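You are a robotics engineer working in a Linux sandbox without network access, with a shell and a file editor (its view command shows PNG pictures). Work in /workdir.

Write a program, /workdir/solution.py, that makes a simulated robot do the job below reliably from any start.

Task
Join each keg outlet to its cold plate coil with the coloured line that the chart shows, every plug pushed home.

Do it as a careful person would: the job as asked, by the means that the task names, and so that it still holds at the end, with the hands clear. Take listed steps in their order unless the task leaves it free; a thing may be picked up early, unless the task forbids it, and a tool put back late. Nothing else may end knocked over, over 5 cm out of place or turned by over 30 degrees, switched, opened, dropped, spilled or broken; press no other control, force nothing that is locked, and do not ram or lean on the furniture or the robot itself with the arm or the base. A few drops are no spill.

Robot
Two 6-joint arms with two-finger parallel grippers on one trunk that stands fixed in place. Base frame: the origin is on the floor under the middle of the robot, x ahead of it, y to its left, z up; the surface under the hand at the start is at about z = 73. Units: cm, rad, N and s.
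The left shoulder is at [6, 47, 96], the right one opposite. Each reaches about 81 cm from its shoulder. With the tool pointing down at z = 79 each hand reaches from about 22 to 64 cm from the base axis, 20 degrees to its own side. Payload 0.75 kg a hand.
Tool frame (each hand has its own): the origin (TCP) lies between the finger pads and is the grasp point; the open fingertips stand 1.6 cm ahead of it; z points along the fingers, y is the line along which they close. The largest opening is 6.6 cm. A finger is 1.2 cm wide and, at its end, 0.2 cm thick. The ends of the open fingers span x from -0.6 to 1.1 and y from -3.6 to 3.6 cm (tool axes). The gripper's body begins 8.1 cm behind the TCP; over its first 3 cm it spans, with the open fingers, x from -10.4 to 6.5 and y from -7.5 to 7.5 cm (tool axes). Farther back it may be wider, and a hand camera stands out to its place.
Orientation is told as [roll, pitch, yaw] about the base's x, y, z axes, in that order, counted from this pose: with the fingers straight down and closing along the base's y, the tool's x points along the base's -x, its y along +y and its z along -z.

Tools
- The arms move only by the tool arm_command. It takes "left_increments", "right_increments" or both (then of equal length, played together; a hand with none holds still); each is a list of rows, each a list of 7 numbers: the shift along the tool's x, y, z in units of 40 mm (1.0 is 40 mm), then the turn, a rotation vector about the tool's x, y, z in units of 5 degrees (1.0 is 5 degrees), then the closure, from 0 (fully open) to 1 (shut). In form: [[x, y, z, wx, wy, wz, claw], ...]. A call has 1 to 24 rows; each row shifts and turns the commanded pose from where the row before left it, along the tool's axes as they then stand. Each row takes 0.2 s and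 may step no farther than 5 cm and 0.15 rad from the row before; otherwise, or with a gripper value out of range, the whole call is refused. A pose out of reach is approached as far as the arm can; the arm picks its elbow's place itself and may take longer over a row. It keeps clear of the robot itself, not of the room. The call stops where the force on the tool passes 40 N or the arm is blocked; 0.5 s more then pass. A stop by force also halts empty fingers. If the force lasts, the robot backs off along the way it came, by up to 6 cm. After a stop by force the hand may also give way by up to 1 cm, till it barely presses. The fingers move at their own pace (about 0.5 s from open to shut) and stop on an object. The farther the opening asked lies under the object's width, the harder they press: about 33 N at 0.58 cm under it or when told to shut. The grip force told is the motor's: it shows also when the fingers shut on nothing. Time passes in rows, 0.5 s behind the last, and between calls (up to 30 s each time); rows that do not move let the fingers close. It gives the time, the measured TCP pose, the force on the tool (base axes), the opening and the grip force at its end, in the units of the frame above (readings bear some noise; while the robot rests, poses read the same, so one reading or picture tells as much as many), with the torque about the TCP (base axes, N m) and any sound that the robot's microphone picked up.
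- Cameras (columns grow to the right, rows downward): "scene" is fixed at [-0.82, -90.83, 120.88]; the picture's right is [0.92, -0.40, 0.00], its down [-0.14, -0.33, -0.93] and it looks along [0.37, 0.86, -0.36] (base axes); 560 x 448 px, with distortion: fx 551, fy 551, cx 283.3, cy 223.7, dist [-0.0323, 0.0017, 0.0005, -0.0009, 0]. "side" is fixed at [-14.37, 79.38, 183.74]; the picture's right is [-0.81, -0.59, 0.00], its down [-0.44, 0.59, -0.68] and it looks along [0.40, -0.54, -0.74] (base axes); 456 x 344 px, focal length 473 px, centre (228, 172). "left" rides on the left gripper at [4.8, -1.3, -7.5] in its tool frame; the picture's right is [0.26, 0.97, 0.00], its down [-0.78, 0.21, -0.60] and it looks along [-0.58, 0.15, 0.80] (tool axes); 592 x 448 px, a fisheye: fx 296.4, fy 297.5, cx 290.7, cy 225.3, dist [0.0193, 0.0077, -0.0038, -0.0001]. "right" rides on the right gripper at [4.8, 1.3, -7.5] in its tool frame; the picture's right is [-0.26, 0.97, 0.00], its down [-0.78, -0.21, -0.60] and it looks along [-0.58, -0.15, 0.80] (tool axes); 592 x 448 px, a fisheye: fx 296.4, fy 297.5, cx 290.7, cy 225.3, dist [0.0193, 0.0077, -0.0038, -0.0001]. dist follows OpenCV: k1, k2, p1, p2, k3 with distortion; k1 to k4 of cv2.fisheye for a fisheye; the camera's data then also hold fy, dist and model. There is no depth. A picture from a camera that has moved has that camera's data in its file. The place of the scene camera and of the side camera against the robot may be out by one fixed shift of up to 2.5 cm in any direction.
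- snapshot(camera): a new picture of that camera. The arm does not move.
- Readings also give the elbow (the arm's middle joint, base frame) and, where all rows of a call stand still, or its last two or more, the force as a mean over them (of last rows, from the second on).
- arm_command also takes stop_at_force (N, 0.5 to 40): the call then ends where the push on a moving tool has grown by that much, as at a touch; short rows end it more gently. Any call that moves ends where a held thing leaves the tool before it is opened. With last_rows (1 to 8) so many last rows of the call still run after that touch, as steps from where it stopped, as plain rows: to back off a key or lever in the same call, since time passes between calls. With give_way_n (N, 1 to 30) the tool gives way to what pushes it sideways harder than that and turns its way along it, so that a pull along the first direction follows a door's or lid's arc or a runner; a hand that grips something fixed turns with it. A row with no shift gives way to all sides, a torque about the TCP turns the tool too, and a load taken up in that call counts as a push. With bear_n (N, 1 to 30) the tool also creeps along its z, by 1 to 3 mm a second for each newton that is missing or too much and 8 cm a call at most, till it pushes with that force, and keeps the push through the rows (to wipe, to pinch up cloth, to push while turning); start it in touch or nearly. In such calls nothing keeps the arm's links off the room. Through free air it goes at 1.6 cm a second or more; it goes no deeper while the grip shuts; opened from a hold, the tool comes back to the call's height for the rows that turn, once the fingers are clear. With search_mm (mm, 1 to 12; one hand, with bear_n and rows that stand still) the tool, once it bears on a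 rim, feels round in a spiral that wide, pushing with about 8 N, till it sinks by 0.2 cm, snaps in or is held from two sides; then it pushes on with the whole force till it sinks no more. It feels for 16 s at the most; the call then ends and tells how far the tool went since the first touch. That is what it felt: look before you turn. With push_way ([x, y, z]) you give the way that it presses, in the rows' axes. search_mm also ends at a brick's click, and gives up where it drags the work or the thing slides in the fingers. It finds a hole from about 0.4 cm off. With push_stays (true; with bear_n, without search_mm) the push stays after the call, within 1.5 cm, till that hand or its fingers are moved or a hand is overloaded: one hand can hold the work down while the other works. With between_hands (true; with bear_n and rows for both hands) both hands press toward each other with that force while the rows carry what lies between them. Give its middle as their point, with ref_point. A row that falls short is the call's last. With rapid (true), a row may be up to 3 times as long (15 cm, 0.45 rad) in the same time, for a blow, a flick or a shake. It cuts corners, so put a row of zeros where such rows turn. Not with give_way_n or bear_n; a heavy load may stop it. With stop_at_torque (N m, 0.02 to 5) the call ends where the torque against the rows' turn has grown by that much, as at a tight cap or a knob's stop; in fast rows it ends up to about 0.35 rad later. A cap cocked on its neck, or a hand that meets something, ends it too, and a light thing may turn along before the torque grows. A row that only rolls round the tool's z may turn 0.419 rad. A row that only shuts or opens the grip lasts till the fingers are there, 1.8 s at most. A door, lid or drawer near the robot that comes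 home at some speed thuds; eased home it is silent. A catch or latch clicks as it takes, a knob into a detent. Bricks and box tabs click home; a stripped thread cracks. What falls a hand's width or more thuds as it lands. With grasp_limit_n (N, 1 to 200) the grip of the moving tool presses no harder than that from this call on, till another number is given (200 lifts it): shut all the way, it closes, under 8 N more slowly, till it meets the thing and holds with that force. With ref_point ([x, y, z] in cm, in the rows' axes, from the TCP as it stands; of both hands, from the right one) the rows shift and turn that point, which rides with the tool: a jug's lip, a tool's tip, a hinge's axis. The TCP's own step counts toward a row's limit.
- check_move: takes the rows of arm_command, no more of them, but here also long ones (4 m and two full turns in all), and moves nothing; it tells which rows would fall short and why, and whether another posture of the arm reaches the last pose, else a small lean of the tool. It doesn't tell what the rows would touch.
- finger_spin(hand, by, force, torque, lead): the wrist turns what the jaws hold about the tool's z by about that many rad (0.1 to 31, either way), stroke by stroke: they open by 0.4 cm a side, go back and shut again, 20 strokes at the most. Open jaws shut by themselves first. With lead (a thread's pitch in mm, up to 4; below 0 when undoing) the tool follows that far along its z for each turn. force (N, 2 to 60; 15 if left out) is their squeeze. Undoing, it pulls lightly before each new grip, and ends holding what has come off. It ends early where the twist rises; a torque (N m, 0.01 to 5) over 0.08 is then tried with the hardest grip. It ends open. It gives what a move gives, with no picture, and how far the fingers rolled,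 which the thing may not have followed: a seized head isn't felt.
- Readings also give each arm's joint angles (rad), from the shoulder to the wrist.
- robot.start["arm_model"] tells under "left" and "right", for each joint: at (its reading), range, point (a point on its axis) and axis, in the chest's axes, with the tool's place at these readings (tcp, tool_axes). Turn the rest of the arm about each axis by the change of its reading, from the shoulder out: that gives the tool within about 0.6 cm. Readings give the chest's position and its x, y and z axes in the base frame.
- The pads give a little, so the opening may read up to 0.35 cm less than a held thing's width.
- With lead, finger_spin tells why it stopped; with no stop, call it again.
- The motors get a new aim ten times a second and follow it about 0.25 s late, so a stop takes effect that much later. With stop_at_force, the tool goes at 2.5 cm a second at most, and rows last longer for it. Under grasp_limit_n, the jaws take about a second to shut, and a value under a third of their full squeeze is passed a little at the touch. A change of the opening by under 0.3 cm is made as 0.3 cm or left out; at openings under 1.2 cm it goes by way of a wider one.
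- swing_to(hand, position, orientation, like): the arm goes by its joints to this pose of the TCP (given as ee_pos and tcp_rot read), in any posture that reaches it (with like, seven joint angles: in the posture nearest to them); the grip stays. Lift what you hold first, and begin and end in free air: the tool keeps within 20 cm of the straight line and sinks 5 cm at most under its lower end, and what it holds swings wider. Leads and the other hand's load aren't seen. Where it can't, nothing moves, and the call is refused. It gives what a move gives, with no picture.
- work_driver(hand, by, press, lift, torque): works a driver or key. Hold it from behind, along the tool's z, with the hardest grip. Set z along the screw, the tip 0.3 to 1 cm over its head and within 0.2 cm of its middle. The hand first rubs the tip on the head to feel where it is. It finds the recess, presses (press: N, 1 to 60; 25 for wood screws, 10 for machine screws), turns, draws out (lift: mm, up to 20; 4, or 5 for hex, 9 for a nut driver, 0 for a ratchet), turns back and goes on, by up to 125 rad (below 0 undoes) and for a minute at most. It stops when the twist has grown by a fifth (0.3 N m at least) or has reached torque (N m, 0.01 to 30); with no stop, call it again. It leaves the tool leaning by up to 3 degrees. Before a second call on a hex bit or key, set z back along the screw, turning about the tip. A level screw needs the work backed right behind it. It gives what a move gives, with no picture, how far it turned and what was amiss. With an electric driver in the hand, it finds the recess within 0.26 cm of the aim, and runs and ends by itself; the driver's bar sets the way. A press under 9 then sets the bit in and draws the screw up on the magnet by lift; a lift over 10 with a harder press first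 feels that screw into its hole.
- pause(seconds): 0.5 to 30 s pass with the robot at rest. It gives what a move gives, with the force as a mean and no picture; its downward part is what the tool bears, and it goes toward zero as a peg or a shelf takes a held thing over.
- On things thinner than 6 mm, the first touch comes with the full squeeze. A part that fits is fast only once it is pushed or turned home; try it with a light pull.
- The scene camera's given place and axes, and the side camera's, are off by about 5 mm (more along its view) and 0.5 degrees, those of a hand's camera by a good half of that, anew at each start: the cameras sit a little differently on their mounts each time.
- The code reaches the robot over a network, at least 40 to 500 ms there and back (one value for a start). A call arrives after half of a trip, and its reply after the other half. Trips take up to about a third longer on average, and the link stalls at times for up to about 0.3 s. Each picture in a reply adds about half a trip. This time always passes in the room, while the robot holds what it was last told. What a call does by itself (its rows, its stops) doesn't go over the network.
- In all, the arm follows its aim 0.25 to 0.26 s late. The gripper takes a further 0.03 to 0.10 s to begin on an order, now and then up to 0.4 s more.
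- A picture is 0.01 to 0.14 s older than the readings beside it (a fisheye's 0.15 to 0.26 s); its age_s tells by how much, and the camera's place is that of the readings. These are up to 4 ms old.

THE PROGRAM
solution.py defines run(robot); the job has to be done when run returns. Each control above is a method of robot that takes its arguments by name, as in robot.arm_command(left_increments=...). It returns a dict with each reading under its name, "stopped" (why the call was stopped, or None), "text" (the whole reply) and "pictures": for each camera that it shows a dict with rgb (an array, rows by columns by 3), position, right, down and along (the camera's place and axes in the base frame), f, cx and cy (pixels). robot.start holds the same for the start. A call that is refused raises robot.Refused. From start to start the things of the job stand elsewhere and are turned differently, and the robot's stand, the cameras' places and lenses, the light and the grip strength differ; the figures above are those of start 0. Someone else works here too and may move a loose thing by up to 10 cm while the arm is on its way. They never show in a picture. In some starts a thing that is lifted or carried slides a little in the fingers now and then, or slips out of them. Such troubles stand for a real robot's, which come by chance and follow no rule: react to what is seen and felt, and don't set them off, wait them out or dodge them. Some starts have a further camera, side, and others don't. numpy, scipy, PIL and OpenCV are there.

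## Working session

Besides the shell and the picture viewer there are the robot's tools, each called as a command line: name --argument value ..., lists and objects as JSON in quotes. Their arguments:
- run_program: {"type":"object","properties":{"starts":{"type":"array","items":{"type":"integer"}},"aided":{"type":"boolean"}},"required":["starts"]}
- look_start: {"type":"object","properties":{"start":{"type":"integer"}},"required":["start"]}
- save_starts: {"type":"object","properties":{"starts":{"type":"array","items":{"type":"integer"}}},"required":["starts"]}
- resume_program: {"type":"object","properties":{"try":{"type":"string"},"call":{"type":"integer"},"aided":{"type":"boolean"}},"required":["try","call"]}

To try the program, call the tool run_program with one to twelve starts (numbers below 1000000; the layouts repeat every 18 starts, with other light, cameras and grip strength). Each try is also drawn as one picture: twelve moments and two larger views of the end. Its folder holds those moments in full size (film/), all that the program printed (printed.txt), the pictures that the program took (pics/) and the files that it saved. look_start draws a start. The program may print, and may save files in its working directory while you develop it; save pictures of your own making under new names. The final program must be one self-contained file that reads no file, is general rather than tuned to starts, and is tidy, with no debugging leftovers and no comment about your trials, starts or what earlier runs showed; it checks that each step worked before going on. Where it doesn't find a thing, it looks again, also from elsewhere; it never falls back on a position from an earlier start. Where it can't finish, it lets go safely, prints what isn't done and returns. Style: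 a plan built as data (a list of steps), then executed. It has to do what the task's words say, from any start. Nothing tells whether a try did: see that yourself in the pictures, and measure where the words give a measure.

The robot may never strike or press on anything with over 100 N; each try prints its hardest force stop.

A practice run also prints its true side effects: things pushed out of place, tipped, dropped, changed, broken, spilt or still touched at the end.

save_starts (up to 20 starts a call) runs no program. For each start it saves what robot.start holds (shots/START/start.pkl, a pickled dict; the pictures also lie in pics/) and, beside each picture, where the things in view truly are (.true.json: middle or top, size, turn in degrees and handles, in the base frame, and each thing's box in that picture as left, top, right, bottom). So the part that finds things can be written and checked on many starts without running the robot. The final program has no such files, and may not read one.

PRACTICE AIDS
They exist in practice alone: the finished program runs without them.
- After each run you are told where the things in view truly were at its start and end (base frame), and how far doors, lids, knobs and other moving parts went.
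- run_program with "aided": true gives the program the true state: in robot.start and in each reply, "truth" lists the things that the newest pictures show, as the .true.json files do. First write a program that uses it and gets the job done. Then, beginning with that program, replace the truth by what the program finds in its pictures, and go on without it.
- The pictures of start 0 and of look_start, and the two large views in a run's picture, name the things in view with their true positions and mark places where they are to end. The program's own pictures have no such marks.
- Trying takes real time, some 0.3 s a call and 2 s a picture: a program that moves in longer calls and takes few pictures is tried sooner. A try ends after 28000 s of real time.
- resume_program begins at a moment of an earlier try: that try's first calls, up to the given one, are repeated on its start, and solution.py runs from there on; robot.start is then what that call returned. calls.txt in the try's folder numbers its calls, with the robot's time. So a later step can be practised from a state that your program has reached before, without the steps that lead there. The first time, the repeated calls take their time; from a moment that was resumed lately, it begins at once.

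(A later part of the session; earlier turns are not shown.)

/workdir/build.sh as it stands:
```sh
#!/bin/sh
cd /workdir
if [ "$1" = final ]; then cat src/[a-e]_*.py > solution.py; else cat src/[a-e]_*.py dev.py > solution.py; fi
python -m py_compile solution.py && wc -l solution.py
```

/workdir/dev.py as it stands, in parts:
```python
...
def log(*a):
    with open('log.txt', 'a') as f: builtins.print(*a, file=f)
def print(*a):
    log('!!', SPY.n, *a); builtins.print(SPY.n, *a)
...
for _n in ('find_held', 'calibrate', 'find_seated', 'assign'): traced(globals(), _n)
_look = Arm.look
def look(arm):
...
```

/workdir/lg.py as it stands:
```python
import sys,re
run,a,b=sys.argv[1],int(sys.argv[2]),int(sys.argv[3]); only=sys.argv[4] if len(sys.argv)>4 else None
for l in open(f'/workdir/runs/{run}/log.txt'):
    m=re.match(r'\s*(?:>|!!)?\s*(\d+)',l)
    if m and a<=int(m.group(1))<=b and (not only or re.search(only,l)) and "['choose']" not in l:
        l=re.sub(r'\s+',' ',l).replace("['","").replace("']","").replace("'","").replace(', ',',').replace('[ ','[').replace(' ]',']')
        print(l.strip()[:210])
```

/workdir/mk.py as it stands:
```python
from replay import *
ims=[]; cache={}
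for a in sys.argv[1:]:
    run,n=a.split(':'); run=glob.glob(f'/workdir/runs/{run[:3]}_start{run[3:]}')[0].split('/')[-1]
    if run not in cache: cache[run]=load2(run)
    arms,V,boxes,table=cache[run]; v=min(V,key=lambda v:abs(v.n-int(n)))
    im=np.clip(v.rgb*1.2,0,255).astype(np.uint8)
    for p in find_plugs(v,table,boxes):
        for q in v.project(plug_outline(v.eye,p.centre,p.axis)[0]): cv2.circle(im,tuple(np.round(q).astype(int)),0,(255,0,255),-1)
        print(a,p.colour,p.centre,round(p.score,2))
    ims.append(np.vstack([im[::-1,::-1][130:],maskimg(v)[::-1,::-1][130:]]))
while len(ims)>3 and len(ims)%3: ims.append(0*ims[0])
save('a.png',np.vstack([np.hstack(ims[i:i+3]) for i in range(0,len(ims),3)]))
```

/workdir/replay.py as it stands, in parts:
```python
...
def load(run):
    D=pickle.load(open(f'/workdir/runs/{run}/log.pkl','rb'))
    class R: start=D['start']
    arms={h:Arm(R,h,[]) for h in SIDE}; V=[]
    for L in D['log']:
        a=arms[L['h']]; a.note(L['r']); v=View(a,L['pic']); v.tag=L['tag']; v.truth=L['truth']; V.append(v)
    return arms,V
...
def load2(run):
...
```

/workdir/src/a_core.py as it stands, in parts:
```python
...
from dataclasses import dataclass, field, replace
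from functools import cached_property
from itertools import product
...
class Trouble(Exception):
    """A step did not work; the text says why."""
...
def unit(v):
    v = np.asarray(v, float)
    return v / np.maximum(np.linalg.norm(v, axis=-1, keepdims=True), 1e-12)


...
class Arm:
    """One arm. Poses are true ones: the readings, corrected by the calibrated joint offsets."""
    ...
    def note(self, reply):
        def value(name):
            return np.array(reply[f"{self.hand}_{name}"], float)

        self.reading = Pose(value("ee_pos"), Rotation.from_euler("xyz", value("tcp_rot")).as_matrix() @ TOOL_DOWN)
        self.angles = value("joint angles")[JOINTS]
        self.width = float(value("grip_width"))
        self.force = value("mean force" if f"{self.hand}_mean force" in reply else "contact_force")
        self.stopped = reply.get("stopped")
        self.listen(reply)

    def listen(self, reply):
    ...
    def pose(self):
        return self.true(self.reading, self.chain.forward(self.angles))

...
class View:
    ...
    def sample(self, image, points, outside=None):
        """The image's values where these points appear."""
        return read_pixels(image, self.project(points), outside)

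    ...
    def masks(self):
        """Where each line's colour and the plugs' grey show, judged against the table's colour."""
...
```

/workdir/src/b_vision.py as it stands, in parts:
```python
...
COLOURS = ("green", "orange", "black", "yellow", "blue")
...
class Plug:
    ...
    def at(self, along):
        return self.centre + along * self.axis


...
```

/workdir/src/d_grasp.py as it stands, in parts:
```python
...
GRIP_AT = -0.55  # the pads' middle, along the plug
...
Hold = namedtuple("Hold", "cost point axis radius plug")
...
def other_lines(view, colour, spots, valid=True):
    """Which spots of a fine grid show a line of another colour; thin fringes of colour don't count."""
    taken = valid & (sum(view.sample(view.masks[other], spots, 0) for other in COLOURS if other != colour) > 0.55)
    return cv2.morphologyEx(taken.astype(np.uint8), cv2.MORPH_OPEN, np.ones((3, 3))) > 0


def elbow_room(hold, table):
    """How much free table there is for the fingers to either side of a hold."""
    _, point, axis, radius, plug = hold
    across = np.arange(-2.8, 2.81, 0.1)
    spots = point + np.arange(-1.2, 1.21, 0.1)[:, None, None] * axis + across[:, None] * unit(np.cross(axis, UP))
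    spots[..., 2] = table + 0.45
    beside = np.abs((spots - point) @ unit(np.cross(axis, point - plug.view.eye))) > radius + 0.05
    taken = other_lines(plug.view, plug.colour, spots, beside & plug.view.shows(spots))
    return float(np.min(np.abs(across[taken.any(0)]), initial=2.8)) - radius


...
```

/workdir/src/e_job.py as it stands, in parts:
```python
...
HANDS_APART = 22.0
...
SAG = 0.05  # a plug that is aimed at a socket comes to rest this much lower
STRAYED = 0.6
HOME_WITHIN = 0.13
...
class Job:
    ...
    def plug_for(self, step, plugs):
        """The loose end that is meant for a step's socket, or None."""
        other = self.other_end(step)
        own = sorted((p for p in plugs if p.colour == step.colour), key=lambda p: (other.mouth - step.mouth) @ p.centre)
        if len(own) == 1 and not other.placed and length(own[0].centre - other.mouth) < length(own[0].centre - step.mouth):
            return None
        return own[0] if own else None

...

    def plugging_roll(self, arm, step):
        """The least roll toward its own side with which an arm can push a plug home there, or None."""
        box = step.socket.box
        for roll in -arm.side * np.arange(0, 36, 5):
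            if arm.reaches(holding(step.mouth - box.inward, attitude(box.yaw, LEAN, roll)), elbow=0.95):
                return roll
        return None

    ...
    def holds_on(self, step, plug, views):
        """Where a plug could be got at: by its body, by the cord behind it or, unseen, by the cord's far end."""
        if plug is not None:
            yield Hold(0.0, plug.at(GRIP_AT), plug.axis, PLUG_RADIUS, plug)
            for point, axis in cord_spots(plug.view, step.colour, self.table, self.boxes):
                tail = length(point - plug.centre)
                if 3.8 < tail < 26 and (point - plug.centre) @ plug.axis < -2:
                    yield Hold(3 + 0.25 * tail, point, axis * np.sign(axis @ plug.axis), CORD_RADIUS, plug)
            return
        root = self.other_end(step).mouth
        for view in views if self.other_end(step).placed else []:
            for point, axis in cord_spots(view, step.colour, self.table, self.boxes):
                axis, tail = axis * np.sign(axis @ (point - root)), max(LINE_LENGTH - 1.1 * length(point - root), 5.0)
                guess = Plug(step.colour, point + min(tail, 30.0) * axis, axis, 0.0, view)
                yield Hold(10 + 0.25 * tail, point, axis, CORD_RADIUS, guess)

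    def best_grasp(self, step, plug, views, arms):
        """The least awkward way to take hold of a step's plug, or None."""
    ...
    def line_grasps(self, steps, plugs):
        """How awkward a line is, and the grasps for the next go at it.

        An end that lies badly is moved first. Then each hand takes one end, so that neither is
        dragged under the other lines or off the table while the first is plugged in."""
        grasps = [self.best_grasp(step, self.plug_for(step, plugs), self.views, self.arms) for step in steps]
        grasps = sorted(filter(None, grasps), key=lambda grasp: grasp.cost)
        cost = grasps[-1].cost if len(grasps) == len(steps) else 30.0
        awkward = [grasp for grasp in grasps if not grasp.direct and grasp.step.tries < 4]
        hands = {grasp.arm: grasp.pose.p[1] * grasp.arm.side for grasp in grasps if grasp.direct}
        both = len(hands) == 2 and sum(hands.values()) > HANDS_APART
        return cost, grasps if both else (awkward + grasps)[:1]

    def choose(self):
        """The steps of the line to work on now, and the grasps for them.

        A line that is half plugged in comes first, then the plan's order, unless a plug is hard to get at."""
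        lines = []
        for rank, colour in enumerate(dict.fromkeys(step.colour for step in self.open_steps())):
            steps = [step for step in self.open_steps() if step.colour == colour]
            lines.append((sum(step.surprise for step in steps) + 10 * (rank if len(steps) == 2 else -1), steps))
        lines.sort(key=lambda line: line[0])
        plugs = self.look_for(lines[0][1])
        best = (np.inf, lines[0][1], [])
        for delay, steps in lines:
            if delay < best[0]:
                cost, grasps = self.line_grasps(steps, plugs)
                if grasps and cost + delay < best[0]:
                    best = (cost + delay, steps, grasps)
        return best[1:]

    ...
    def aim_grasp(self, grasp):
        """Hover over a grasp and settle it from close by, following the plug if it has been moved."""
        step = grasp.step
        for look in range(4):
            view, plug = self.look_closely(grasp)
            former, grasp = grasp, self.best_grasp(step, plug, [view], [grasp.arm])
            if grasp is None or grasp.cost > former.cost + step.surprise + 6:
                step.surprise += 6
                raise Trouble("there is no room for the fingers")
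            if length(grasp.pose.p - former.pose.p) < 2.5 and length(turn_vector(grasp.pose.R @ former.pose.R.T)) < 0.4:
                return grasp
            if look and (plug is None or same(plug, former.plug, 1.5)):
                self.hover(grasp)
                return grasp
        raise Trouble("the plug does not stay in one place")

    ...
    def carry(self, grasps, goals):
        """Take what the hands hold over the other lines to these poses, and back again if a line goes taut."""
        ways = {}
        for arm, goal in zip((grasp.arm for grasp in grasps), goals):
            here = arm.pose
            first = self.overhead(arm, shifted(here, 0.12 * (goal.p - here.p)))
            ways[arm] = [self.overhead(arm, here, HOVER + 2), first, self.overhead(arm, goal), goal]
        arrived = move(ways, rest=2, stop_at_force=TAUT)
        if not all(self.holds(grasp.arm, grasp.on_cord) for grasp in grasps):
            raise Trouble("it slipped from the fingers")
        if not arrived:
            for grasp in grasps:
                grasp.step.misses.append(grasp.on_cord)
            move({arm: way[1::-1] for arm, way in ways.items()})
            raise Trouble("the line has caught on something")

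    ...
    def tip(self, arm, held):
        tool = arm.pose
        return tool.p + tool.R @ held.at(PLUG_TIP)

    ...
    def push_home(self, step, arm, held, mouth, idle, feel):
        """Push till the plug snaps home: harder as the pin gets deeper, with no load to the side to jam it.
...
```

```bash
cd /workdir; sed -i 's/^from functools import cached_property/from functools import cache, cached_property/' src/a_core.py; sed -i 's/^    def plugging_roll(self, arm, step):/    @cache\n    def plugging_roll(self, arm, step):/' src/e_job.py
cat > t25.py <<'E'
from replay import *
import re
out=[]
for run in sorted(glob.glob('/workdir/runs/021_*')):
    name=run.split('/')[-1]; arms,V,boxes,table=load2(name); W={v.n:v for v in V}
    for l in open(run+'/log.txt'):
        m=re.match(r'> (\d+) near_find \(view(\d+)\) -> (\w+)\[(.*?)\] ax\[(.*?)\] (\S+)',l)
        if not m: continue
        v=W[int(m.group(2))]; p=Plug(m.group(3),np.array(m.group(4).split(),float),unit(np.array(m.group(5).split(),float)))
        side=unit(np.cross(p.axis,v.eye-p.centre))
        spots=p.centre+np.arange(-1.8,1.01,0.1)[:,None,None]*p.axis+np.arange(-0.7,0.71,0.1)[:,None]*side
        for o in COLOURS:
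            if o!=p.colour:
                t=cv2.morphologyEx((v.sample(v.masks[o],spots,0)>0.55).astype(np.uint8),cv2.MORPH_OPEN,np.ones((3,3))).mean()
                if t>0: out.append((round(t,2),name[-2:],v.n,p.colour,o,m.group(6)))
print(len(out)); print(*sorted(out,reverse=True),sep='\n')
E
python t25.py
```

```text
17
(np.float64(0.44), '27', 343, 'black', 'green', '0.67')
(np.float64(0.37), '34', 355, 'green', 'blue', '0.58')
(np.float64(0.16), '34', 529, 'yellow', 'orange', '0.94')
(np.float64(0.11), '33', 225, 'blue', 'green', '0.76')
(np.float64(0.09), '28', 266, 'blue', 'black', '0.81')
(np.float64(0.04), '34', 594, 'yellow', 'orange', '0.89')
(np.float64(0.04), '25', 306, 'yellow', 'orange', '0.94')
(np.float64(0.03), '35', 783, 'blue', 'orange', '0.84')
(np.float64(0.02), '27', 530, 'yellow', 'orange', '0.97')
(np.float64(0.01), '35', 785, 'blue', 'orange', '0.76')
(np.float64(0.01), '35', 641, 'yellow', 'orange', '0.91')
(np.float64(0.01), '33', 465, 'yellow', 'orange', '0.94')
(np.float64(0.01), '33', 294, 'green', 'blue', '0.82')
(np.float64(0.01), '32', 301, 'yellow', 'orange', '0.96')
(np.float64(0.01), '31', 451, 'yellow', 'orange', '0.96')
(np.float64(0.01), '28', 491, 'yellow', 'orange', '0.96')
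(np.float64(0.01), '20', 441, 'yellow', 'orange', '0.90')
```

```bash
cd /workdir; python - <<'E'
p='src/d_grasp.py'; s=open(p).read()
s=s.replace('''def elbow_room(hold, table):''','''def is_covered(plug):
    """Whether another line lies along the top of a plug."""
    sideways = unit(np.cross(plug.axis, plug.view.eye - plug.centre))
    spots = plug.at(np.arange(-1.8, 1.01, 0.1)[:, None, None]) + np.arange(-0.7, 0.71, 0.1)[:, None] * sideways
    return other_lines(plug.view, plug.colour, spots).mean() > 0.25


def elbow_room(hold, table):''')
open(p,'w').write(s)
p='src/e_job.py'; s=open(p).read()
s=s.replace("yield Hold(0.0, plug.at(GRIP_AT)","yield Hold(7.0 * is_covered(plug), plug.at(GRIP_AT)")
open(p,'w').write(s)
E
./build.sh
```

```text
1762 solution.py
```

run_program --starts '[33,34]' --aided true

```text
start 33: the program ran to its end; ended at 1186 s after 587 calls; force stops 0; side effects: none; picture: runs/022_start33/film.png
truly, at the start (base frame, cm): green beer line middle [42.2, -7.4, 73.5]; green line plug middle [45.3, 22.9, 73.9], turned -89.0 degrees; green line plug middle [41.6, -37.7, 73.8], turned -180.0 degrees; orange beer line middle [24.6, 3.5, 73.4]; orange line plug middle [24.1, 33.9, 73.8], turned -179.0 degrees; orange line plug middle [25.1, -26.9, 73.8], turned 1.0 degrees; black beer line middle [46.8, -0.6, 73.4]; black line plug middle [41.7, 29.4, 73.8], turned 9.0 degrees; black line plug middle [52.3, -30.5, 73.8], turned -175.0 degrees; yellow beer line middle [31.4, 2.1, 73.4]; yellow line plug middle [32.1, 32.5, 73.8], turned 179.0 degrees; yellow line plug middle [30.8, -28.3, 73.8], turned -1.0 degrees; blue beer line middle [50.8, 11.2, 73.5]; blue line plug middle [46.6, 41.1, 73.9], turned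 -58.0 degrees; blue line plug middle [48.6, -18.8, 73.9], turned -138.0 degrees
truly, at the end (base frame, cm): green beer line middle [39.1, 10.8, 75.1]; green line plug middle [52.4, 29.5, 77.5], turned -87.0 degrees; green line plug middle [52.4, -4.5, 77.5], turned -89.0 degrees; orange beer line middle [37.3, 12.3, 75.2]; orange line plug middle [52.4, 24.5, 77.5], turned -89.0 degrees; orange line plug middle [52.4, 0.5, 77.5], turned -93.0 degrees; black beer line middle [39.2, 1.2, 75.4]; black line plug middle [52.4, 19.5, 77.5], turned -89.0 degrees; black line plug middle [52.4, -14.5, 77.5], turned 90.0 degrees; yellow beer line middle [37.4, 2.6, 75.2]; yellow line plug middle [52.4, 14.5, 77.5], turned 87.0 degrees; yellow line plug middle [52.4, -9.5, 77.5], turned 95.0 degrees; blue beer line middle [39.5, -1.8, 75.6]; blue line plug middle [52.4, 9.5, 77.5], turned -91.0 degrees; blue line plug middle [52.4, -19.5, 77.5], turned -87.0 degrees
217 Trouble with the green line: there is no room for the fingers.
587 All ten plugs are home.
done 10 tries [1, 1, 1, 1, 2, 2, 1, 1, 2, 3] cpu 43

start 34: the program ran to its end; ended at 1247 s after 596 calls; force stops 0; side effects: none; picture: runs/022_start34/film.png
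truly, at the start (base frame, cm): green beer line middle [40.6, 4.1, 73.4]; green line plug middle [45.4, 33.7, 73.8], turned 179.0 degrees; green line plug middle [36.0, -25.6, 73.8], turned -180.0 degrees; orange beer line middle [33.3, -15.7, 73.5]; orange line plug middle [25.8, 13.7, 73.8], turned 14.0 degrees; orange line plug middle [38.4, -45.7, 73.8], turned -172.0 degrees; black beer line middle [39.6, -4.8, 73.6]; black line plug middle [34.9, 25.2, 73.8], turned 5.0 degrees; black line plug middle [45.6, -34.6, 73.8], turned -170.0 degrees; yellow beer line middle [29.7, -0.4, 73.4]; yellow line plug middle [26.0, 29.2, 73.8], turned -162.0 degrees; yellow line plug middle [31.7, -30.4, 73.8], turned -169.0 degrees; blue beer line middle [46.9, -12.0, 73.4]; blue line plug middle [46.2, 18.4, 73.8], turned 5.0 degrees; blue line plug middle [47.7, -42.4, 73.8], turned -179.0 degrees
truly, at the end (base frame, cm): green beer line middle [38.7, 2.0, 75.1]; green line plug middle [52.4, 19.5, 77.5], turned -89.0 degrees; green line plug middle [52.4, -14.5, 77.5], turned -167.0 degrees; orange beer line middle [37.4, 1.4, 75.3]; orange line plug middle [52.4, 14.5, 77.5], turned -89.0 degrees; orange line plug middle [52.4, -9.5, 77.5], turned -94.0 degrees; black beer line middle [38.9, -7.7, 75.2]; black line plug middle [52.4, 9.5, 77.5], turned -173.0 degrees; black line plug middle [52.4, -24.5, 77.5], turned 55.0 degrees; yellow beer line middle [37.2, -7.5, 75.6]; yellow line plug middle [52.4, 4.5, 77.5], turned -84.0 degrees; yellow line plug middle [52.4, -19.5, 77.5], turned 161.0 degrees; blue beer line middle [38.3, -12.3, 75.4]; blue line plug middle [52.3, -0.5, 77.5], turned -90.0 degrees; blue line plug middle [52.4, -29.5, 77.5], turned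 -92.0 degrees
378 Trouble with the orange line: it slipped from the fingers.
596 All ten plugs are home.
done 10 tries [2, 1, 1, 1, 1, 1, 2, 2, 1, 1] cpu 47
```

```bash
cd /workdir; cat > st.py <<'E'
import sys,re,glob,pickle,numpy as np
for run in sorted(sum((glob.glob(f'/workdir/runs/{a}') for a in sys.argv[1:]),[])):
    ev=[]; big=[]
    for l in open(run+'/log.txt'):
        m=re.match(r'> (\d+) aim_grasp .*-> G\(cost (\S+) <(\w+) \w+> (\w).*cord (\w+) direct (\w+)',l)
        if m: ev.append(m.group(3)[:3]+m.group(4)+('c' if m.group(5)=='True' else '' if m.group(6)=='True' else 'i'))
        m=re.match(r'> (\d+) choose',l)
        if m: ev.append('|'+m.group(1))
        if re.match(r'> \d+ lay_down',l): ev[-1]+='~'
        if re.match(r'> \d+ reseat',l): ev[-1]+='R'
        if re.match(r'> \d+ push_home.*False',l): ev[-1]+='x'
        m=re.match(r'!! (\d+) Trouble.*?: (.*)',l)
        if m: ev.append(f'[{m.group(1)} {m.group(2)[:18]}]')
        m=re.match(r"\s+(\d+) \S+ \[(.*?)\] (\w) \[.*?\] F \[(.*?)\]",l)
        if m:
            if 'pop' in l: ev.append(f'POP{m.group(1)}')
            if 'thud' in l: ev.append(f'THUD{m.group(1)}')
            if 'left the' in l or 'slip' in l: ev.append(f'SLIP{m.group(1)}')
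            F=np.linalg.norm([float(x) for x in m.group(4).split()])
            if m.group(2).strip("'") in ('','line_up','lay_down','let_go','take','lift','carry','aim_grasp','choose','check_seat','put_down') and F>9: big.append(f"{m.group(1)}{m.group(2).strip(chr(39))[:3]}:{F:.0f}")
    off=set(); last={}
    D=pickle.load(open(run+'/views.pkl','rb'))
    for L in D['views']:
        for t in L['truth'] or []:
            if t['name'].endswith('line plug') and t['centre'][2]<71 and t['name'][:3] not in {o[0] for o in off}: off.add((t['name'][:3],L['n']))
    print(run.split('start')[-1],' '.join(ev)[:520],('F '+' '.join(big[:8])) if big else '','OFF' if off else '',off or '')
E
python st.py '022_*'; python lg.py 022_start34 365 385 | cut -c1-200; python lg.py 022_start33 196 218 'choose|aim_grasp \(|near|!!'
```

```text
33 |37 blal blar |116 blur |168 blul |213 [217 there is no room f] |226 grel grer |312 yell yelr |392 orar orali~ |435 oral orarx~ |524 orar   
34 |37 blulc~ |63 blur |111 blul |158 grer |206 grel |257 blal blarxR |357 oral orar SLIP378 SLIP378 [378 it slipped from th] |397 oral orar |483 yell yelrxR   
365 793.9 touch_down l [25.64,13.21,75.63] F [-1.4 1.5 0.7] w 3.0 [(orange,[25.9,14.0,73.8],90)]
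366 795.8 touch_down l [25.75,13.17,74.97] F [-0.5 0.1 1.8] w 3.0 [(orange,[25.9,14.0,73.8],90)] ["stopped in row 5 (left hand): the force on the tool changed by as much as was asked; the commanded po
> 366 touch_down () -> 0.29
367 797.5 take l [25.78,13.18,74.97] F [-0.2 0.1 0.5] w 1.45 [(orange,[26.0,14.0,73.8],90)]
> 367 take () -> orange[-0.43 0. 1.23] ax[-0.94 -0. 0.35] 0.00
368 801.8 aim_grasp r [38.5,-44.13,81.98] F [0.7 0.3 0.5] w 4.56 []
> 369 near_find (view369) -> orange[38. -45.19 74.01] ax[0.13 -0.99 -0.05] 0.73
> 369 aim_grasp () -> G(cost 0.0 <orange R0> right [37.91 -44.47 74.57] z[0.04 -0.31 -0.95] open 3.0 cord False direct True orange[38. -45.19 74.01] ax[0.13 -0.99 -0.05] 0.73)
370 805.5 touch_down r [38.49,-43.96,77.26] F [-0.9 -0.4 0.4] w 3.04 []
371 806.7 touch_down r [38.6,-43.84,76.56] F [0.2 0.6 0.4] w 3.04 [(orange,[38.4,-45.6,73.8],90)]
372 808.0 touch_down r [38.39,-44.11,75.69] F [-0.6 0.4 0.6] w 3.04 [(orange,[38.4,-45.6,73.8],90)]
373 809.9 touch_down r [38.46,-43.99,74.85] F [-1.8 -0.5 7.1] w 3.0 [(orange,[38.4,-45.6,73.8],90)] ["stopped in row 6 (right hand): the force on the tool changed by as much as was asked; the commande
> 373 touch_down () -> 0.15
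374 811.6 take r [38.5,-44.0,74.84] F [-0.5 0. 3.] w 1.45 [(orange,[38.4,-45.6,73.8],90)]
> 374 take () -> orange[-0.37 0. 0.86] ax[-0.93 -0. 0.36] 0.00
375 813.5 lift l [25.58,13.3,78.0] F [1. -2.3 -2.] w 1.45 [(orange,[25.8,14.1,76.8],90)]
375 813.5 lift r [38.57,-43.95,78.29] F [1.2 1. -2.2] w 1.45 [(orange,[38.4,-45.4,77.2],89)]
> 375 lift () -> None
> 376 find_held (view376) -> (orange[25.56 14.46 76.89] ax[-0.29 0.96 0.] 0.00,0.78)
> 376 sight () -> (view376,orange[-0.45 0. 1.2] ax[-0.95 0. 0.32] 0.00)
> 377 find_held (view377) -> (orange[38.06 -45.18 77.11] ax[0.13 -0.99 -0.01] 0.00,0.95)
> 377 sight () -> (view377,orange[-0.45 0.08 1.21] ax[-0.95 -0.01 0.31] 0.00)
378 816.7 carry l [25.42,13.59,80.46] F [-0.4 -0.3 -2.] w 0.0 [] stopped in row 2 (left hand): the held thing left the tool; the commanded pose is now the measured one
378 816.7 carry r [38.42,-44.15,80.92] F [0.4 0.1 -3.] w 1.45 [(orange,[38.3,-45.5,79.8],89)] stopped in row 2 (left hand): the held thing left the tool; the commanded pose is now the measured one
!! 378 Trouble with the orange line: it slipped from the fingers.
379 818.3 let_go l [25.42,13.58,80.46] F [-0.1 -0.1 0.1] w 2.79 []
380 819.7 let_go l [25.38,13.66,81.99] F [0.4 -0.1 -1.3] w 2.79 []
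381 821.4 let_go l [25.87,12.4,87.58] F [0.3 -0.2 -1.4] w 2.79 []
> 381 let_go () -> None
> 381 put_down () -> None
382 826.3 [] l [29.4,32.35,105.85] F [0.6 -0.5 -1.2] w 2.79 []
383 827.4 put_down r [38.44,-44.17,80.92] F [0.2 -0. -0.2] w 1.45 [(orange,[38.3,-45.5,79.8],89)]
384 830.6 put_down r [38.58,-43.94,75.49] F [0.1 -0.4 0.8] w 1.45 [(orange,[38.5,-45.5,74.4],90)]
385 832.1 let_go r [38.56,-43.87,75.44] F [-0.1 -0.2 0.7] w 2.83 [(orange,[38.4,-45.6,73.8],90)]
> 213 choose () -> ((<green L0>,<green R1>),(G(cost 0.0 <green L0> left [43.82 20.93 74.87] z[0.14 0.28 -0.95] open 3.0 cord False direct True green[44.2 21.69 73.94] ax[0.45 0.89 -0.01] 0.90),G(cost 0.0 <green
> 217 near_find (view217) -> green[44.06 21.74 74.04] ax[0.43 0.9 -0.02] 0.97
!! 217 Trouble with the green line: there is no room for the fingers.
```

View /workdir/runs/022_start34/film.png

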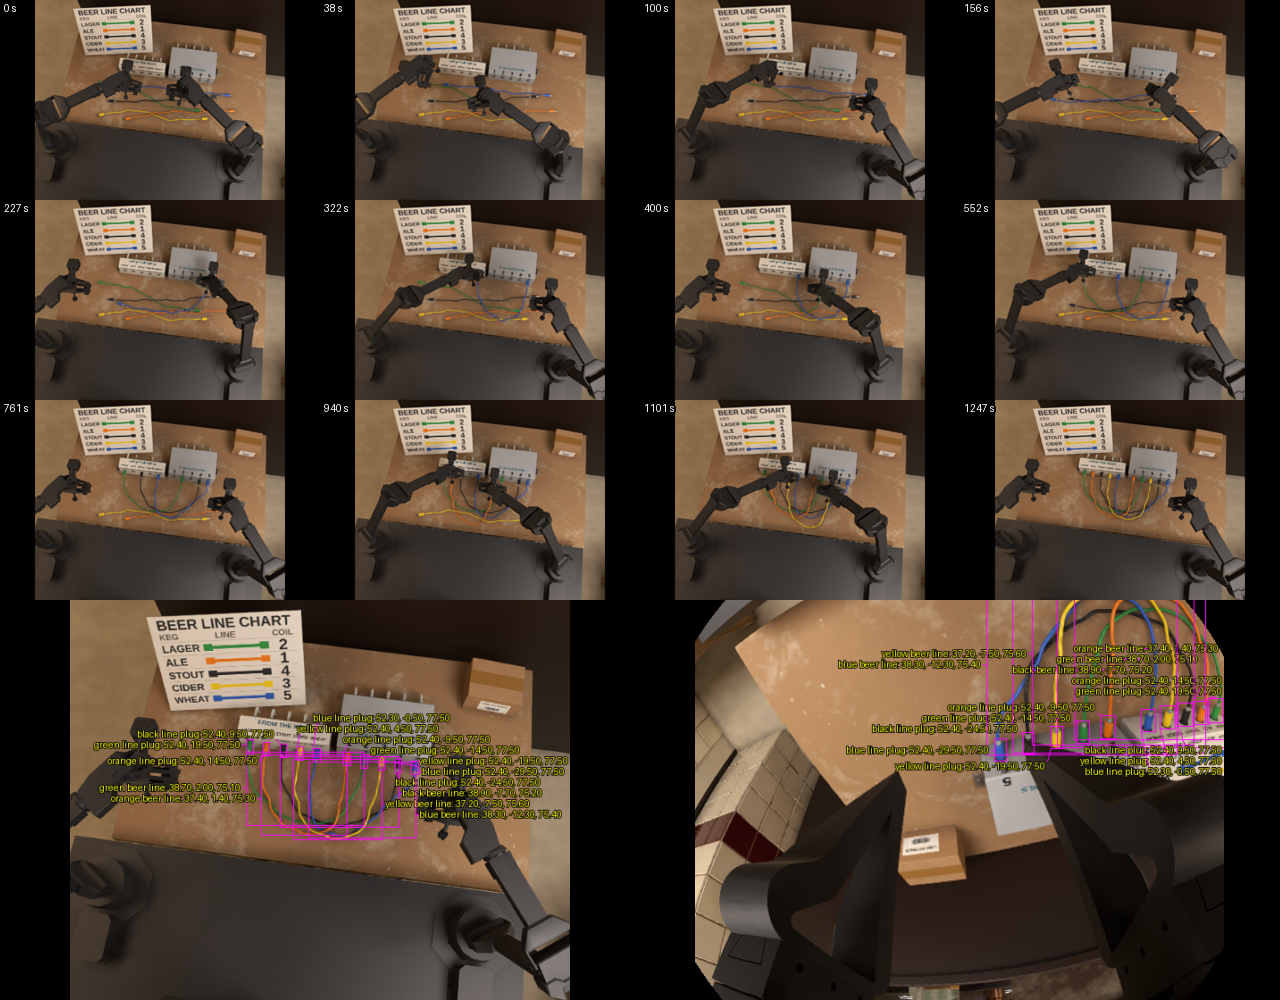

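```bash
cd /workdir; grep -hE '^> (37|63|111|158|206) (choose|loose)' runs/022_start34/log.txt | cut -c1-420 | sed 's/  */ /g'; grep -hE '^> (116|213|226) (choose)' runs/022_start33/log.txt | cut -c1-420| sed 's/  */ /g'; python lg.py 022_start34 140 158 loose | cut -c1-100; python mk.py 02234:151 02234:155 02233:217
```

```text
> 37 loose_plugs () -> (orange[25.46 14.12 73.64] ax[-0.29 0.96 -0. ] 0.96, black[34.53 25.53 73.65] ax[-0.11 0.99 -0.01] 0.89, blue[45.82 18.67 73.65] ax[0. 1. 0.] 0.91, green[ 35.54 -25.34 73.63] ax[-0.01 -1. -0.01] 0.87, yellow[25.72 29.66 73.65] ax[-0.33 0.94 -0.01] 0.90, black[ 45.11 -34.38 73.65] ax[ 0.17 -0.99 -0. ] 0.88, green[45.09 33.96 73.65] ax[ 0.01 1. -0. ] 0.87, yellow[ 31.19 -30.18 73.65
> 37 choose () -> ((<blue R4>, <blue R4>), (G(cost 7.8 <blue R4> left [46.09 13.3 74.47] z[ 0. 0. -1.] open 1.6 cord True direct False blue[45.82 18.67 73.65] ax[0. 1. 0.] 0.91)))
> 63 loose_plugs () -> (orange[25.51 14.12 73.64] ax[-0.29 0.96 -0. ] 0.94, green[ 35.58 -25.37 73.63] ax[-0.02 -1. -0.01] 0.91, black[35.83 25.59 73.65] ax[-0.01 1. -0.01] 0.90, yellow[ 31.25 -30.18 73.65] ax[ 0.2 -0.98 -0.02] 0.88, green[45.14 33.95 73.65] ax[ 0.01 1. -0.01] 0.86, blue[34.2 36.08 73.65] ax[ 0.06 1. -0.01] 0.84, yellow[25.69 29.62 73.65] ax[-0.31 0.95 -0.01] 0.87, black[ 45.54 -34.
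> 63 choose () -> ((<blue R4>, <blue R4>), (G(cost 7.3 <blue R4> right [ 44.26 -18.35 74.47] z[ 0. 0. -1.] open 2.6 cord True direct False blue[ 45.32 -23.5 73.65] ax[ 0.26 -0.97 -0.01] 0.80)))
> 111 loose_plugs () -> (orange[25.57 14.09 73.64] ax[-0.29 0.96 -0. ] 0.97, black[35.59 25.62 73.65] ax[-0.06 1. -0.01] 0.88, green[ 35.58 -25.36 73.63] ax[-0. -1. -0.01] 0.85, green[45.21 33.96 73.65] ax[ 0.02 1. -0.01] 0.88, yellow[ 31.22 -30.19 73.65] ax[ 0.18 -0.98 -0.02] 0.82, yellow[25.72 29.59 73.65] ax[-0.32 0.95 -0.01] 0.89, blue[33.7 20.02 73.65] ax[ 0.16 0.99 -0.01] 0.83, black[ 45.33 -34
> 111 choose () -> ((<blue R4>), (G(cost 1.0 <blue R4> left [33.56 19.18 74.57] z[ 0.05 0.3 -0.95] open 2.4 cord False direct True blue[33.7 20.02 73.65] ax[ 0.16 0.99 -0.01] 0.83)))
> 158 loose_plugs () -> (orange[25.6 14.12 73.64] ax[-0.29 0.96 -0. ] 0.98, black[35.55 25.58 73.65] ax[-0.07 1. -0.01] 0.92, yellow[ 31.2 -30.15 73.65] ax[ 0.2 -0.98 -0.02] 0.87, green[ 35.47 -25.37 73.64] ax[-0.03 -1. -0.01] 0.85, green[45.15 33.93 73.65] ax[ 0.01 1. -0.01] 0.88, yellow[25.7 29.61 73.65] ax[-0.32 0.95 -0.01] 0.90, black[ 45.33 -34.29 73.65] ax[ 0.19 -0.98 -0.01] 0.85, orange[ 37.9
> 158 choose () -> ((<green L0>, <green R1>), (G(cost 7.9 <green R1> right [ 35.64 -20.75 74.47] z[ 0. 0. -1.] open 1.4 cord True direct False green[ 35.47 -25.37 73.64] ax[-0.03 -1. -0.01] 0.85)))
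> 206 loose_plugs () -> (orange[25.62 14.19 73.64] ax[-0.29 0.96 -0. ] 0.94, black[35.53 25.61 73.65] ax[-0.06 1. -0.01] 0.89, green[45.51 33.38 73.65] ax[ 0.13 0.99 -0.01] 0.87, yellow[ 31.16 -30.19 73.65] ax[ 0.15 -0.99 -0.02] 0.82, yellow[25.72 29.68 73.65] ax[-0.32 0.95 -0.01] 0.89, black[ 45.33 -34.28 73.65] ax[ 0.2 -0.98 -0.01] 0.85, orange[ 37.91 -45.43 73.66] ax[ 0.14 -0.99 -0. ] 0.79)
> 206 choose () -> ((<green L0>), (G(cost 0.0 <green L0> left [45.41 32.54 74.57] z[ 0.04 0.31 -0.95] open 3.0 cord False direct True green[45.51 33.38 73.65] ax[ 0.13 0.99 -0.01] 0.87)))
> 116 choose () -> ((<blue L4>, <blue R4>), (G(cost 11.5 <blue R4> right [46.75 -1.85 74.87] z[ 0.21 0.23 -0.95] open 3.4 cord True direct False blue[ 36.06 -15.03 73.96] ax[-0.57 -0.82 -0. ] 0.92)))
> 213 choose () -> ((<green L0>, <green R1>), (G(cost 0.0 <green L0> left [43.82 20.93 74.87] z[ 0.14 0.28 -0.95] open 3.0 cord False direct True green[44.2 21.69 73.94] ax[ 0.45 0.89 -0.01] 0.90), G(cost 0.0 <green R1> right [ 41.34 -37.09 74.87] z[ 0. -0.31 -0.95] open 3.0 cord False direct True green[ 41.36 -37.93 73.95] ax[ 0.02 -1. -0.01] 0.92)))
> 226 choose () -> ((<green L0>, <green R1>), (G(cost 0.0 <green L0> left [43.83 20.94 74.87] z[ 0.14 0.28 -0.95] open 3.0 cord False direct True green[44.21 21.7 73.95] ax[ 0.45 0.89 -0.01] 0.88), G(cost 0.0 <green R1> right [ 41.33 -37.15 74.87] z[ 0.01 -0.31 -0.95] open 3.0 cord False direct True green[ 41.35 -38. 73.95] ax[ 0.02 -1. -0.01] 0.89)))
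> 158 loose_plugs () -> (orange[25.6 14.12 73.64] ax[-0.29 0.96 -0.] 0.98,black[35.55 25.58 73.65] a
02234:151 orange [25.6  14.12 73.64] 0.98
02234:151 yellow [25.7  29.61 73.65] 0.9
02234:151 green [45.1  33.94 73.65] 0.89
02234:151 black [35.55 25.59 73.66] 0.89
02234:151 yellow [ 31.15 -30.36  73.65] 0.79
02234:155 black [35.55 25.58 73.65] 0.92
02234:155 green [45.15 33.93 73.65] 0.88
02233:217 green [44.06 21.74 74.04] 0.97
02233:217 yellow [32.09 32.2  74.05] 0.96
02233:217 orange [24.11 33.56 73.98] 0.68
```

View /workdir/v/a.png

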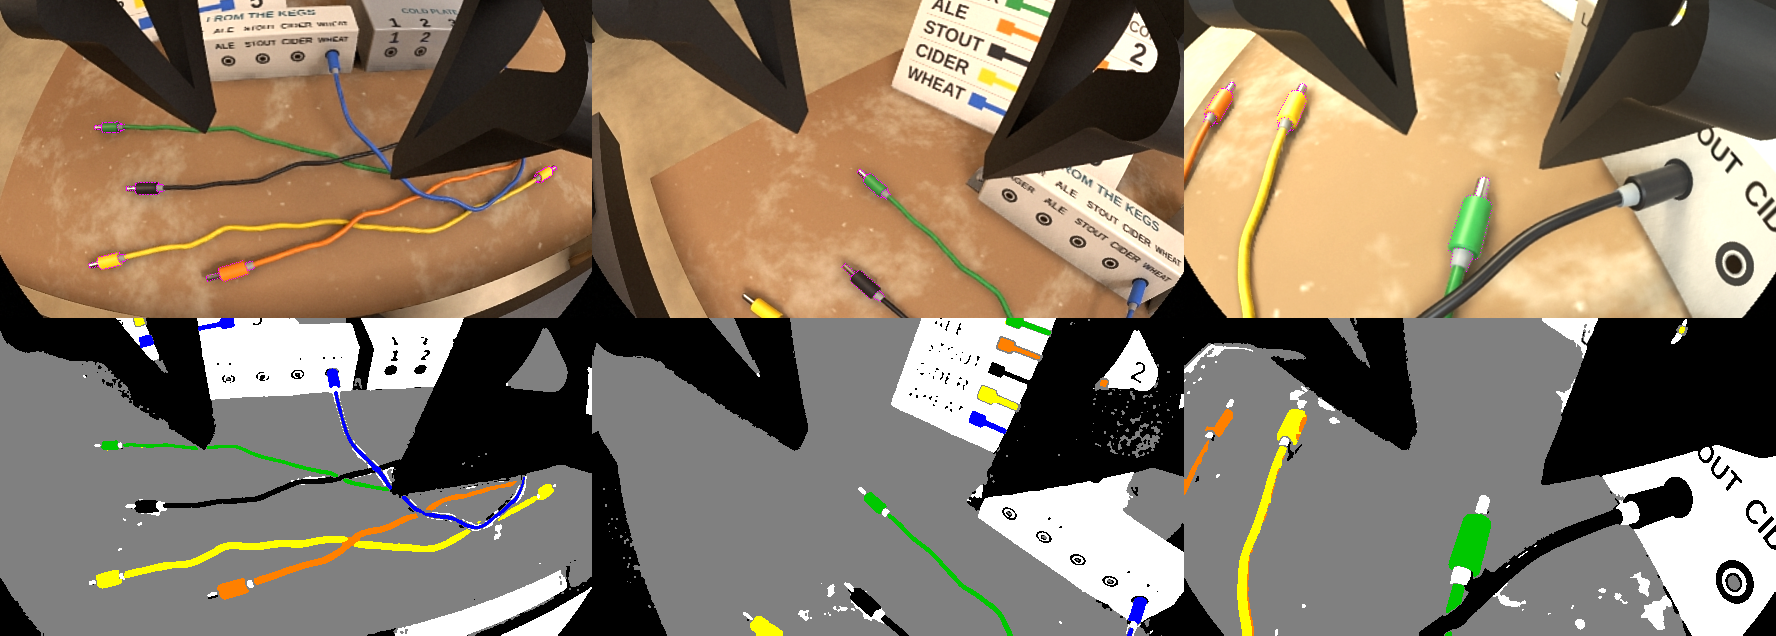

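```bash
cd /workdir; python - <<'E'
p='src/e_job.py'; s=open(p).read()
a=s.index('        grasps = [self.best_grasp(step, self.plug_for'); b=s.index('    def choose(self):')
s=s[:a]+'''        grasps = [self.best_grasp(step, self.plug_for(step, plugs), self.views, self.arms) for step in steps]
        cost = max(grasp.cost if grasp else 30.0 for grasp in grasps)
        grasps = sorted(filter(None, grasps), key=lambda grasp: (grasp.direct, -grasp.cost))
        if len(grasps) == 2 and not grasps[0].direct and grasps[0].step.tries >= 4 + grasps[1].step.tries:
            return cost, grasps[1:]
        hands = {grasp.arm: grasp.pose.p[1] * grasp.arm.side for grasp in grasps}
        return cost, grasps if sum(hands.values()) > HANDS_APART and len(hands) == 2 else grasps[:1]

'''+s[b:]
s=s.replace('''                for grasp in grasps:
                    grasp.step.tries += 1
''','')
s=s.replace('''        step = grasp.step
        for look in range(4):''','''        step = grasp.step
        step.tries += 1
        for look in range(4):''')
open(p,'w').write(s)
E
./build.sh; python ins.py '022_*'; python lg.py 022_start33 478 500 | cut -c1-160 | grep -v ease
```

```text
1761 solution.py
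022_start33
    63 bla x-0.3 z1.1 l e18 19/11 20/16 20/17 24/15* 
    88 bla x-0.4 z1.4 r e18 19/11 20/14 24/16* 
   138 blu x-0.4 z1.5 r e18 19/13 19/14 20/18 24/15* 
   186 blu x-0.6 z1.5 l e14 17/8 19/14 20/18 24/16* 
   253 gre x-0.4 z1.2 l e18 19/11 19/14 23/14* 
   278 gre x-0.3 z1.2 r e13 19/10S 19/-0 19/13 19/18 19/22 20/20 24/14* 
   338 yel x-0.5 z1.2 l e12 19/10S 19/0 19/11 19/13 24/14* 
   364 yel x-0.4 z1.2 r e13 24/11S* 
   463 ora x-0.4 z1.1 l e18 19/12 19/14 20/18 24/13* 
   489 ora x-0.4 z1.5 r e10 19/9S 19/-0 19/14 19/19 20/18 20/21B FAIL
   542 ora x-0.6 z1.1 r e13 19/11S 19/-0 19/16 22/9 24/14* 
022_start34
    83 blu x-0.4 z1.2 r e18 18/10 19/14 20/17 24/12* 
   130 blu x-0.4 z1.2 l e10 18/10S 18/2 18/14 18/19 19/18 20/20 23/0B* 
   179 gre x-0.5 z1.3 r e18 19/13 20/16 23/14* 
   224 gre x-0.5 z1.2 l e10 20/10S 20/3 20/10 20/15 20/18 20/23 21/19 22/19 24/18* 
   283 bla x-0.1 z1.2 l e14 17/8 19/15 20/18 23/17* 
  306 reseat l 23/10 24/13 24/17 24/18 24/21 24/20 24/20 24/2B FAIL
   327 bla x-0.4 z1.1 r e18 19/15 20/16 20/18 24/13* 
   425 ora x-0.4 z1.2 l e13 19/8S 19/1 19/11 20/15 20/18 24/14* 
   453 ora x-0.4 z1.1 r e10 17/9S 17/2 17/11 18/16 20/19 24/17* 
   512 yel x-0.6 z1.2 l e10 17/9S 17/1 18/12 18/16 19/19 20/21 20/1B FAIL
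  536 reseat l 19/9 19/13 20/17 23/15* 
   555 yel x-0.2 z1.1 r e18 19/11 20/15 22/15* 
478 958.2 let_go l [51.47,23.82,78.53] F [-0.5 0.5 -0.2] w 2.85 [(orange,[52.4,24.5,77.5],90)]
479 959.6 let_go l [51.14,24.03,80.3] F [2.2 -1.4 -1.3] w 2.85 [(orange,[52.4,24.5,77.5],90)]
480 961.1 let_go l [50.16,24.02,85.54] F [2.4 -1.6 -1.1] w 2.85 []
> 480 let_go () -> None
481 962.5 check_seat l [51.41,23.83,86.28] F [-2.3 1.4 0.1] w 5.03 []
> 482 find_seated (view482) -> -0.10
> 482 check_seat (<orange L1>) -> -0.10
> 482 inspect (<orange L1>) -> None
483 966.4 plug_in l [30.85,33.2,105.67] F [0.8 -0.4 -0.] w 5.03 []
> 483 plug_in (<orange L1>) -> True
484 968.2 line_up r [46.55,-0.86,78.62] F [-2.5 -2.9 0.8] w 1.44 [(orange,[47.0,0.3,77.1],90)]
> 485 find_held (view485) -> (orange[46.77 -0.02 77.41] ax[1. -0.01 -0.01] 0.00,0.82)
> 485 sight () -> (view485,orange[-0.39 0.11 1.48] ax[-0.95 -0.01 0.32] 0.00)
486 970.5 line_up r [48.48,-0.71,79.03] F [-3. -3. 0.8] w 1.44 [(orange,[48.9,0.5,77.5],90)]
> 487 find_held (view487) -> (orange[48.69 0.15 77.8] ax[1. -0.01 -0.] 0.00,0.86)
> 487 sight () -> (view487,orange[-0.4 0.11 1.49] ax[-0.95 -0. 0.32] 0.00)
488 972.8 line_up r [49.46,-0.55,79.01] F [-2.8 -2.8 0.4] w 1.44 [(orange,[49.9,0.6,77.4],90)]
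489 974.4 line_up r [50.08,-0.66,78.95] F [-2.6 -2.3 0.9] w 1.44 [(orange,[50.6,0.5,77.4],90)]
> 489 line_up (<orange L0>) -> (orange[-0.4 0.11 1.49] ax[-0.95 -0. 0.32] 0.00,[53.41 0.18 77.71])
490 975.9 enter r [50.43,-0.61,79.01] F [-3.1 -2.9 0.8] w 1.44 [(orange,[50.9,0.5,77.4],90)]
491 977.3 enter r [50.54,-0.57,79.09] F [-6.2 -5.2 2.8] w 1.44 [(orange,[51.0,0.6,77.5],90)]
492 978.9 enter r [50.56,-0.42,78.87] F [-9.7 -7.9 5.] w 1.44 [(orange,[51.0,0.7,77.3],93)]
> 492 enter (<orange L0>) -> None
495 989.3 push_home r [51.52,-0.35,79.22] F [-9.3 -5.3 -0.4] w 1.44 [(orange,[51.9,0.5,77.6],88)] the right tool went since the first touch: [0.81,-0.11,0.32],s
496 990.7 push_home r [51.51,-0.35,79.22] F [0.3 0.2 1.3] w 1.44 [(orange,[51.9,0.5,77.6],88)]
497 994.0 push_home r [51.54,-0.38,79.25] F [-14.4 -5. -1.5] w 1.44 [(orange,[51.9,0.5,77.6],88)]
498 996.4 push_home r [51.61,-0.41,79.25] F [-18.9 -3.4 0.1] w 1.44 [(orange,[51.9,0.5,77.6],88)]
499 998.2 push_home r [51.66,-0.41,79.25] F [-18. -2.4 1.6] w 1.44 [(orange,[52.0,0.5,77.6],88)]
500 1000.4 push_home r [51.65,-0.37,79.23] F [-21.2 -2.5 -0.4] w 1.44 [(orange,[52.0,0.5,77.6],88)] stopped in row 7 (right hand): the arm was blocked; the comm
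```

```bash
cd /workdir; python lg.py 022_start33 500 516 | cut -c1-170; python - <<'E'
p='/workdir/dev.py'; s=open(p).read()
s=s.replace("_look = Arm.look","""_depth = Job.depth
def depth(job, step, arm, held, mouth):
    way = job.tip(arm, held) - mouth; b = step.socket.box
    if SPY.ctx[-1:] != ['enter']: log('>', SPY.n, 'depth', np.array([way @ b.inward, way @ b.across, way[2]]))
    return _depth(job, step, arm, held, mouth)
Job.depth = depth
_look = Arm.look""",1)
open(p,'w').write(s)
E
```

```text
500 1000.4 push_home r [51.65,-0.37,79.23] F [-21.2 -2.5 -0.4] w 1.44 [(orange,[52.0,0.5,77.6],88)] stopped in row 7 (right hand): the arm was blocked; the commanded pose
501 1005.0 ease r [51.0,-0.05,78.87] F [6.1 -9.4 5.] w 1.44 [(orange,[51.4,0.7,77.3],94)]
502 1009.0 ease r [50.97,0.14,78.62] F [-8.7 -10. 4.2] w 1.44 [(orange,[51.3,0.8,77.2],98)]
503 1010.6 ease r [50.98,0.15,78.59] F [-0.3 -1.2 4.2] w 1.44 [(orange,[51.3,0.8,77.1],98)]
504 1012.3 ease r [50.87,0.1,78.65] F [-3.7 -2.8 -2.2] w 1.44 [(orange,[51.3,0.8,77.2],98)]
> 504 ease () -> None
> 504 push_home (<orange L0>) -> False
505 1013.5 plug_in r [50.87,0.1,78.65] F [-4.5 -3.2 -1.7] w 1.44 [(orange,[51.3,0.8,77.2],98)]
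506 1014.7 plug_in r [50.24,-0.06,78.03] F [3.7 3.2 -1.3] w 1.44 [(orange,[50.6,0.6,76.6],99)]
507 1016.5 plug_in r [47.83,-0.34,77.68] F [4.1 3.5 -1.5] w 1.44 [(orange,[48.2,0.4,76.3],99)]
508 1018.0 line_up r [46.88,-0.61,78.98] F [2.8 3.1 -1.8] w 1.44 [(orange,[47.2,0.4,77.7],106)]
> 509 find_held (view509) -> (orange[47.05 0.12 78.04] ax[0.96 -0.13 0.26] 0.00,0.79)
> 509 sight () -> (view509,orange[-0.44 0.1 1.19] ax[-1. 0. 0.03] 0.00)
> 509 line_up (<orange L0>) -> (orange[-0.44 0.1 1.19] ax[-1. 0. 0.03] 0.00,None)
> 509 plug_in (<orange L0>) -> False
> 509 put_down () -> None
> 509 resting_place () -> P[32.18 -15.12 75.01]
510 1031.2 carry r [32.11,-14.11,84.58] F [-0.2 0.3 0.6] w 1.44 [(orange,[32.5,-15.1,83.8],106)]
511 1033.4 carry r [32.18,-14.08,82.03] F [0.4 0.3 0.4] w 1.44 [(orange,[32.6,-15.1,81.2],105)]
> 511 carry () -> None
512 1036.0 lay_down r [31.77,-14.62,77.68] F [1. 0. 1.5] w 1.44 [(orange,[32.1,-15.6,76.9],107)]
513 1038.3 lay_down r [31.54,-14.96,75.1] F [-0.5 -2. 3.4] w 1.44 [(orange,[31.9,-16.0,74.3],108)] ["stopped in row 6 (right hand): the force on the tool changed by as mu
514 1039.9 let_go r [31.53,-14.98,75.15] F [-1.1 -1.2 0.8] w 2.85 [(orange,[32.1,-16.5,73.8],90)]
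515 1041.3 let_go r [31.5,-14.97,76.63] F [-0.7 -0.8 -0.6] w 2.85 [(orange,[32.1,-16.5,73.8],90)]
516 1042.9 let_go r [32.36,-13.88,82.06] F [0.3 -0. -1.7] w 2.85 []
> 516 let_go () -> None
> 516 lay_down () -> None
```

```bash
cd /workdir; python - <<'E'
p='src/a_core.py'; s=open(p).read()
s=s.replace('''        self.force = value("mean force" if f"{self.hand}_mean force" in reply else "contact_force")
        self.stopped = reply.get("stopped")
''','''        self.stopped = reply.get("stopped")
        self.force = value("mean force" if f"{self.hand}_mean force" in reply and not self.stopped else "contact_force")
''')
open(p,'w').write(s)
E
sed -i 's/^STRAYED = 0.6/STRAYED = 0.7/' src/e_job.py; ./build.sh
```

```text
1767 solution.py
```

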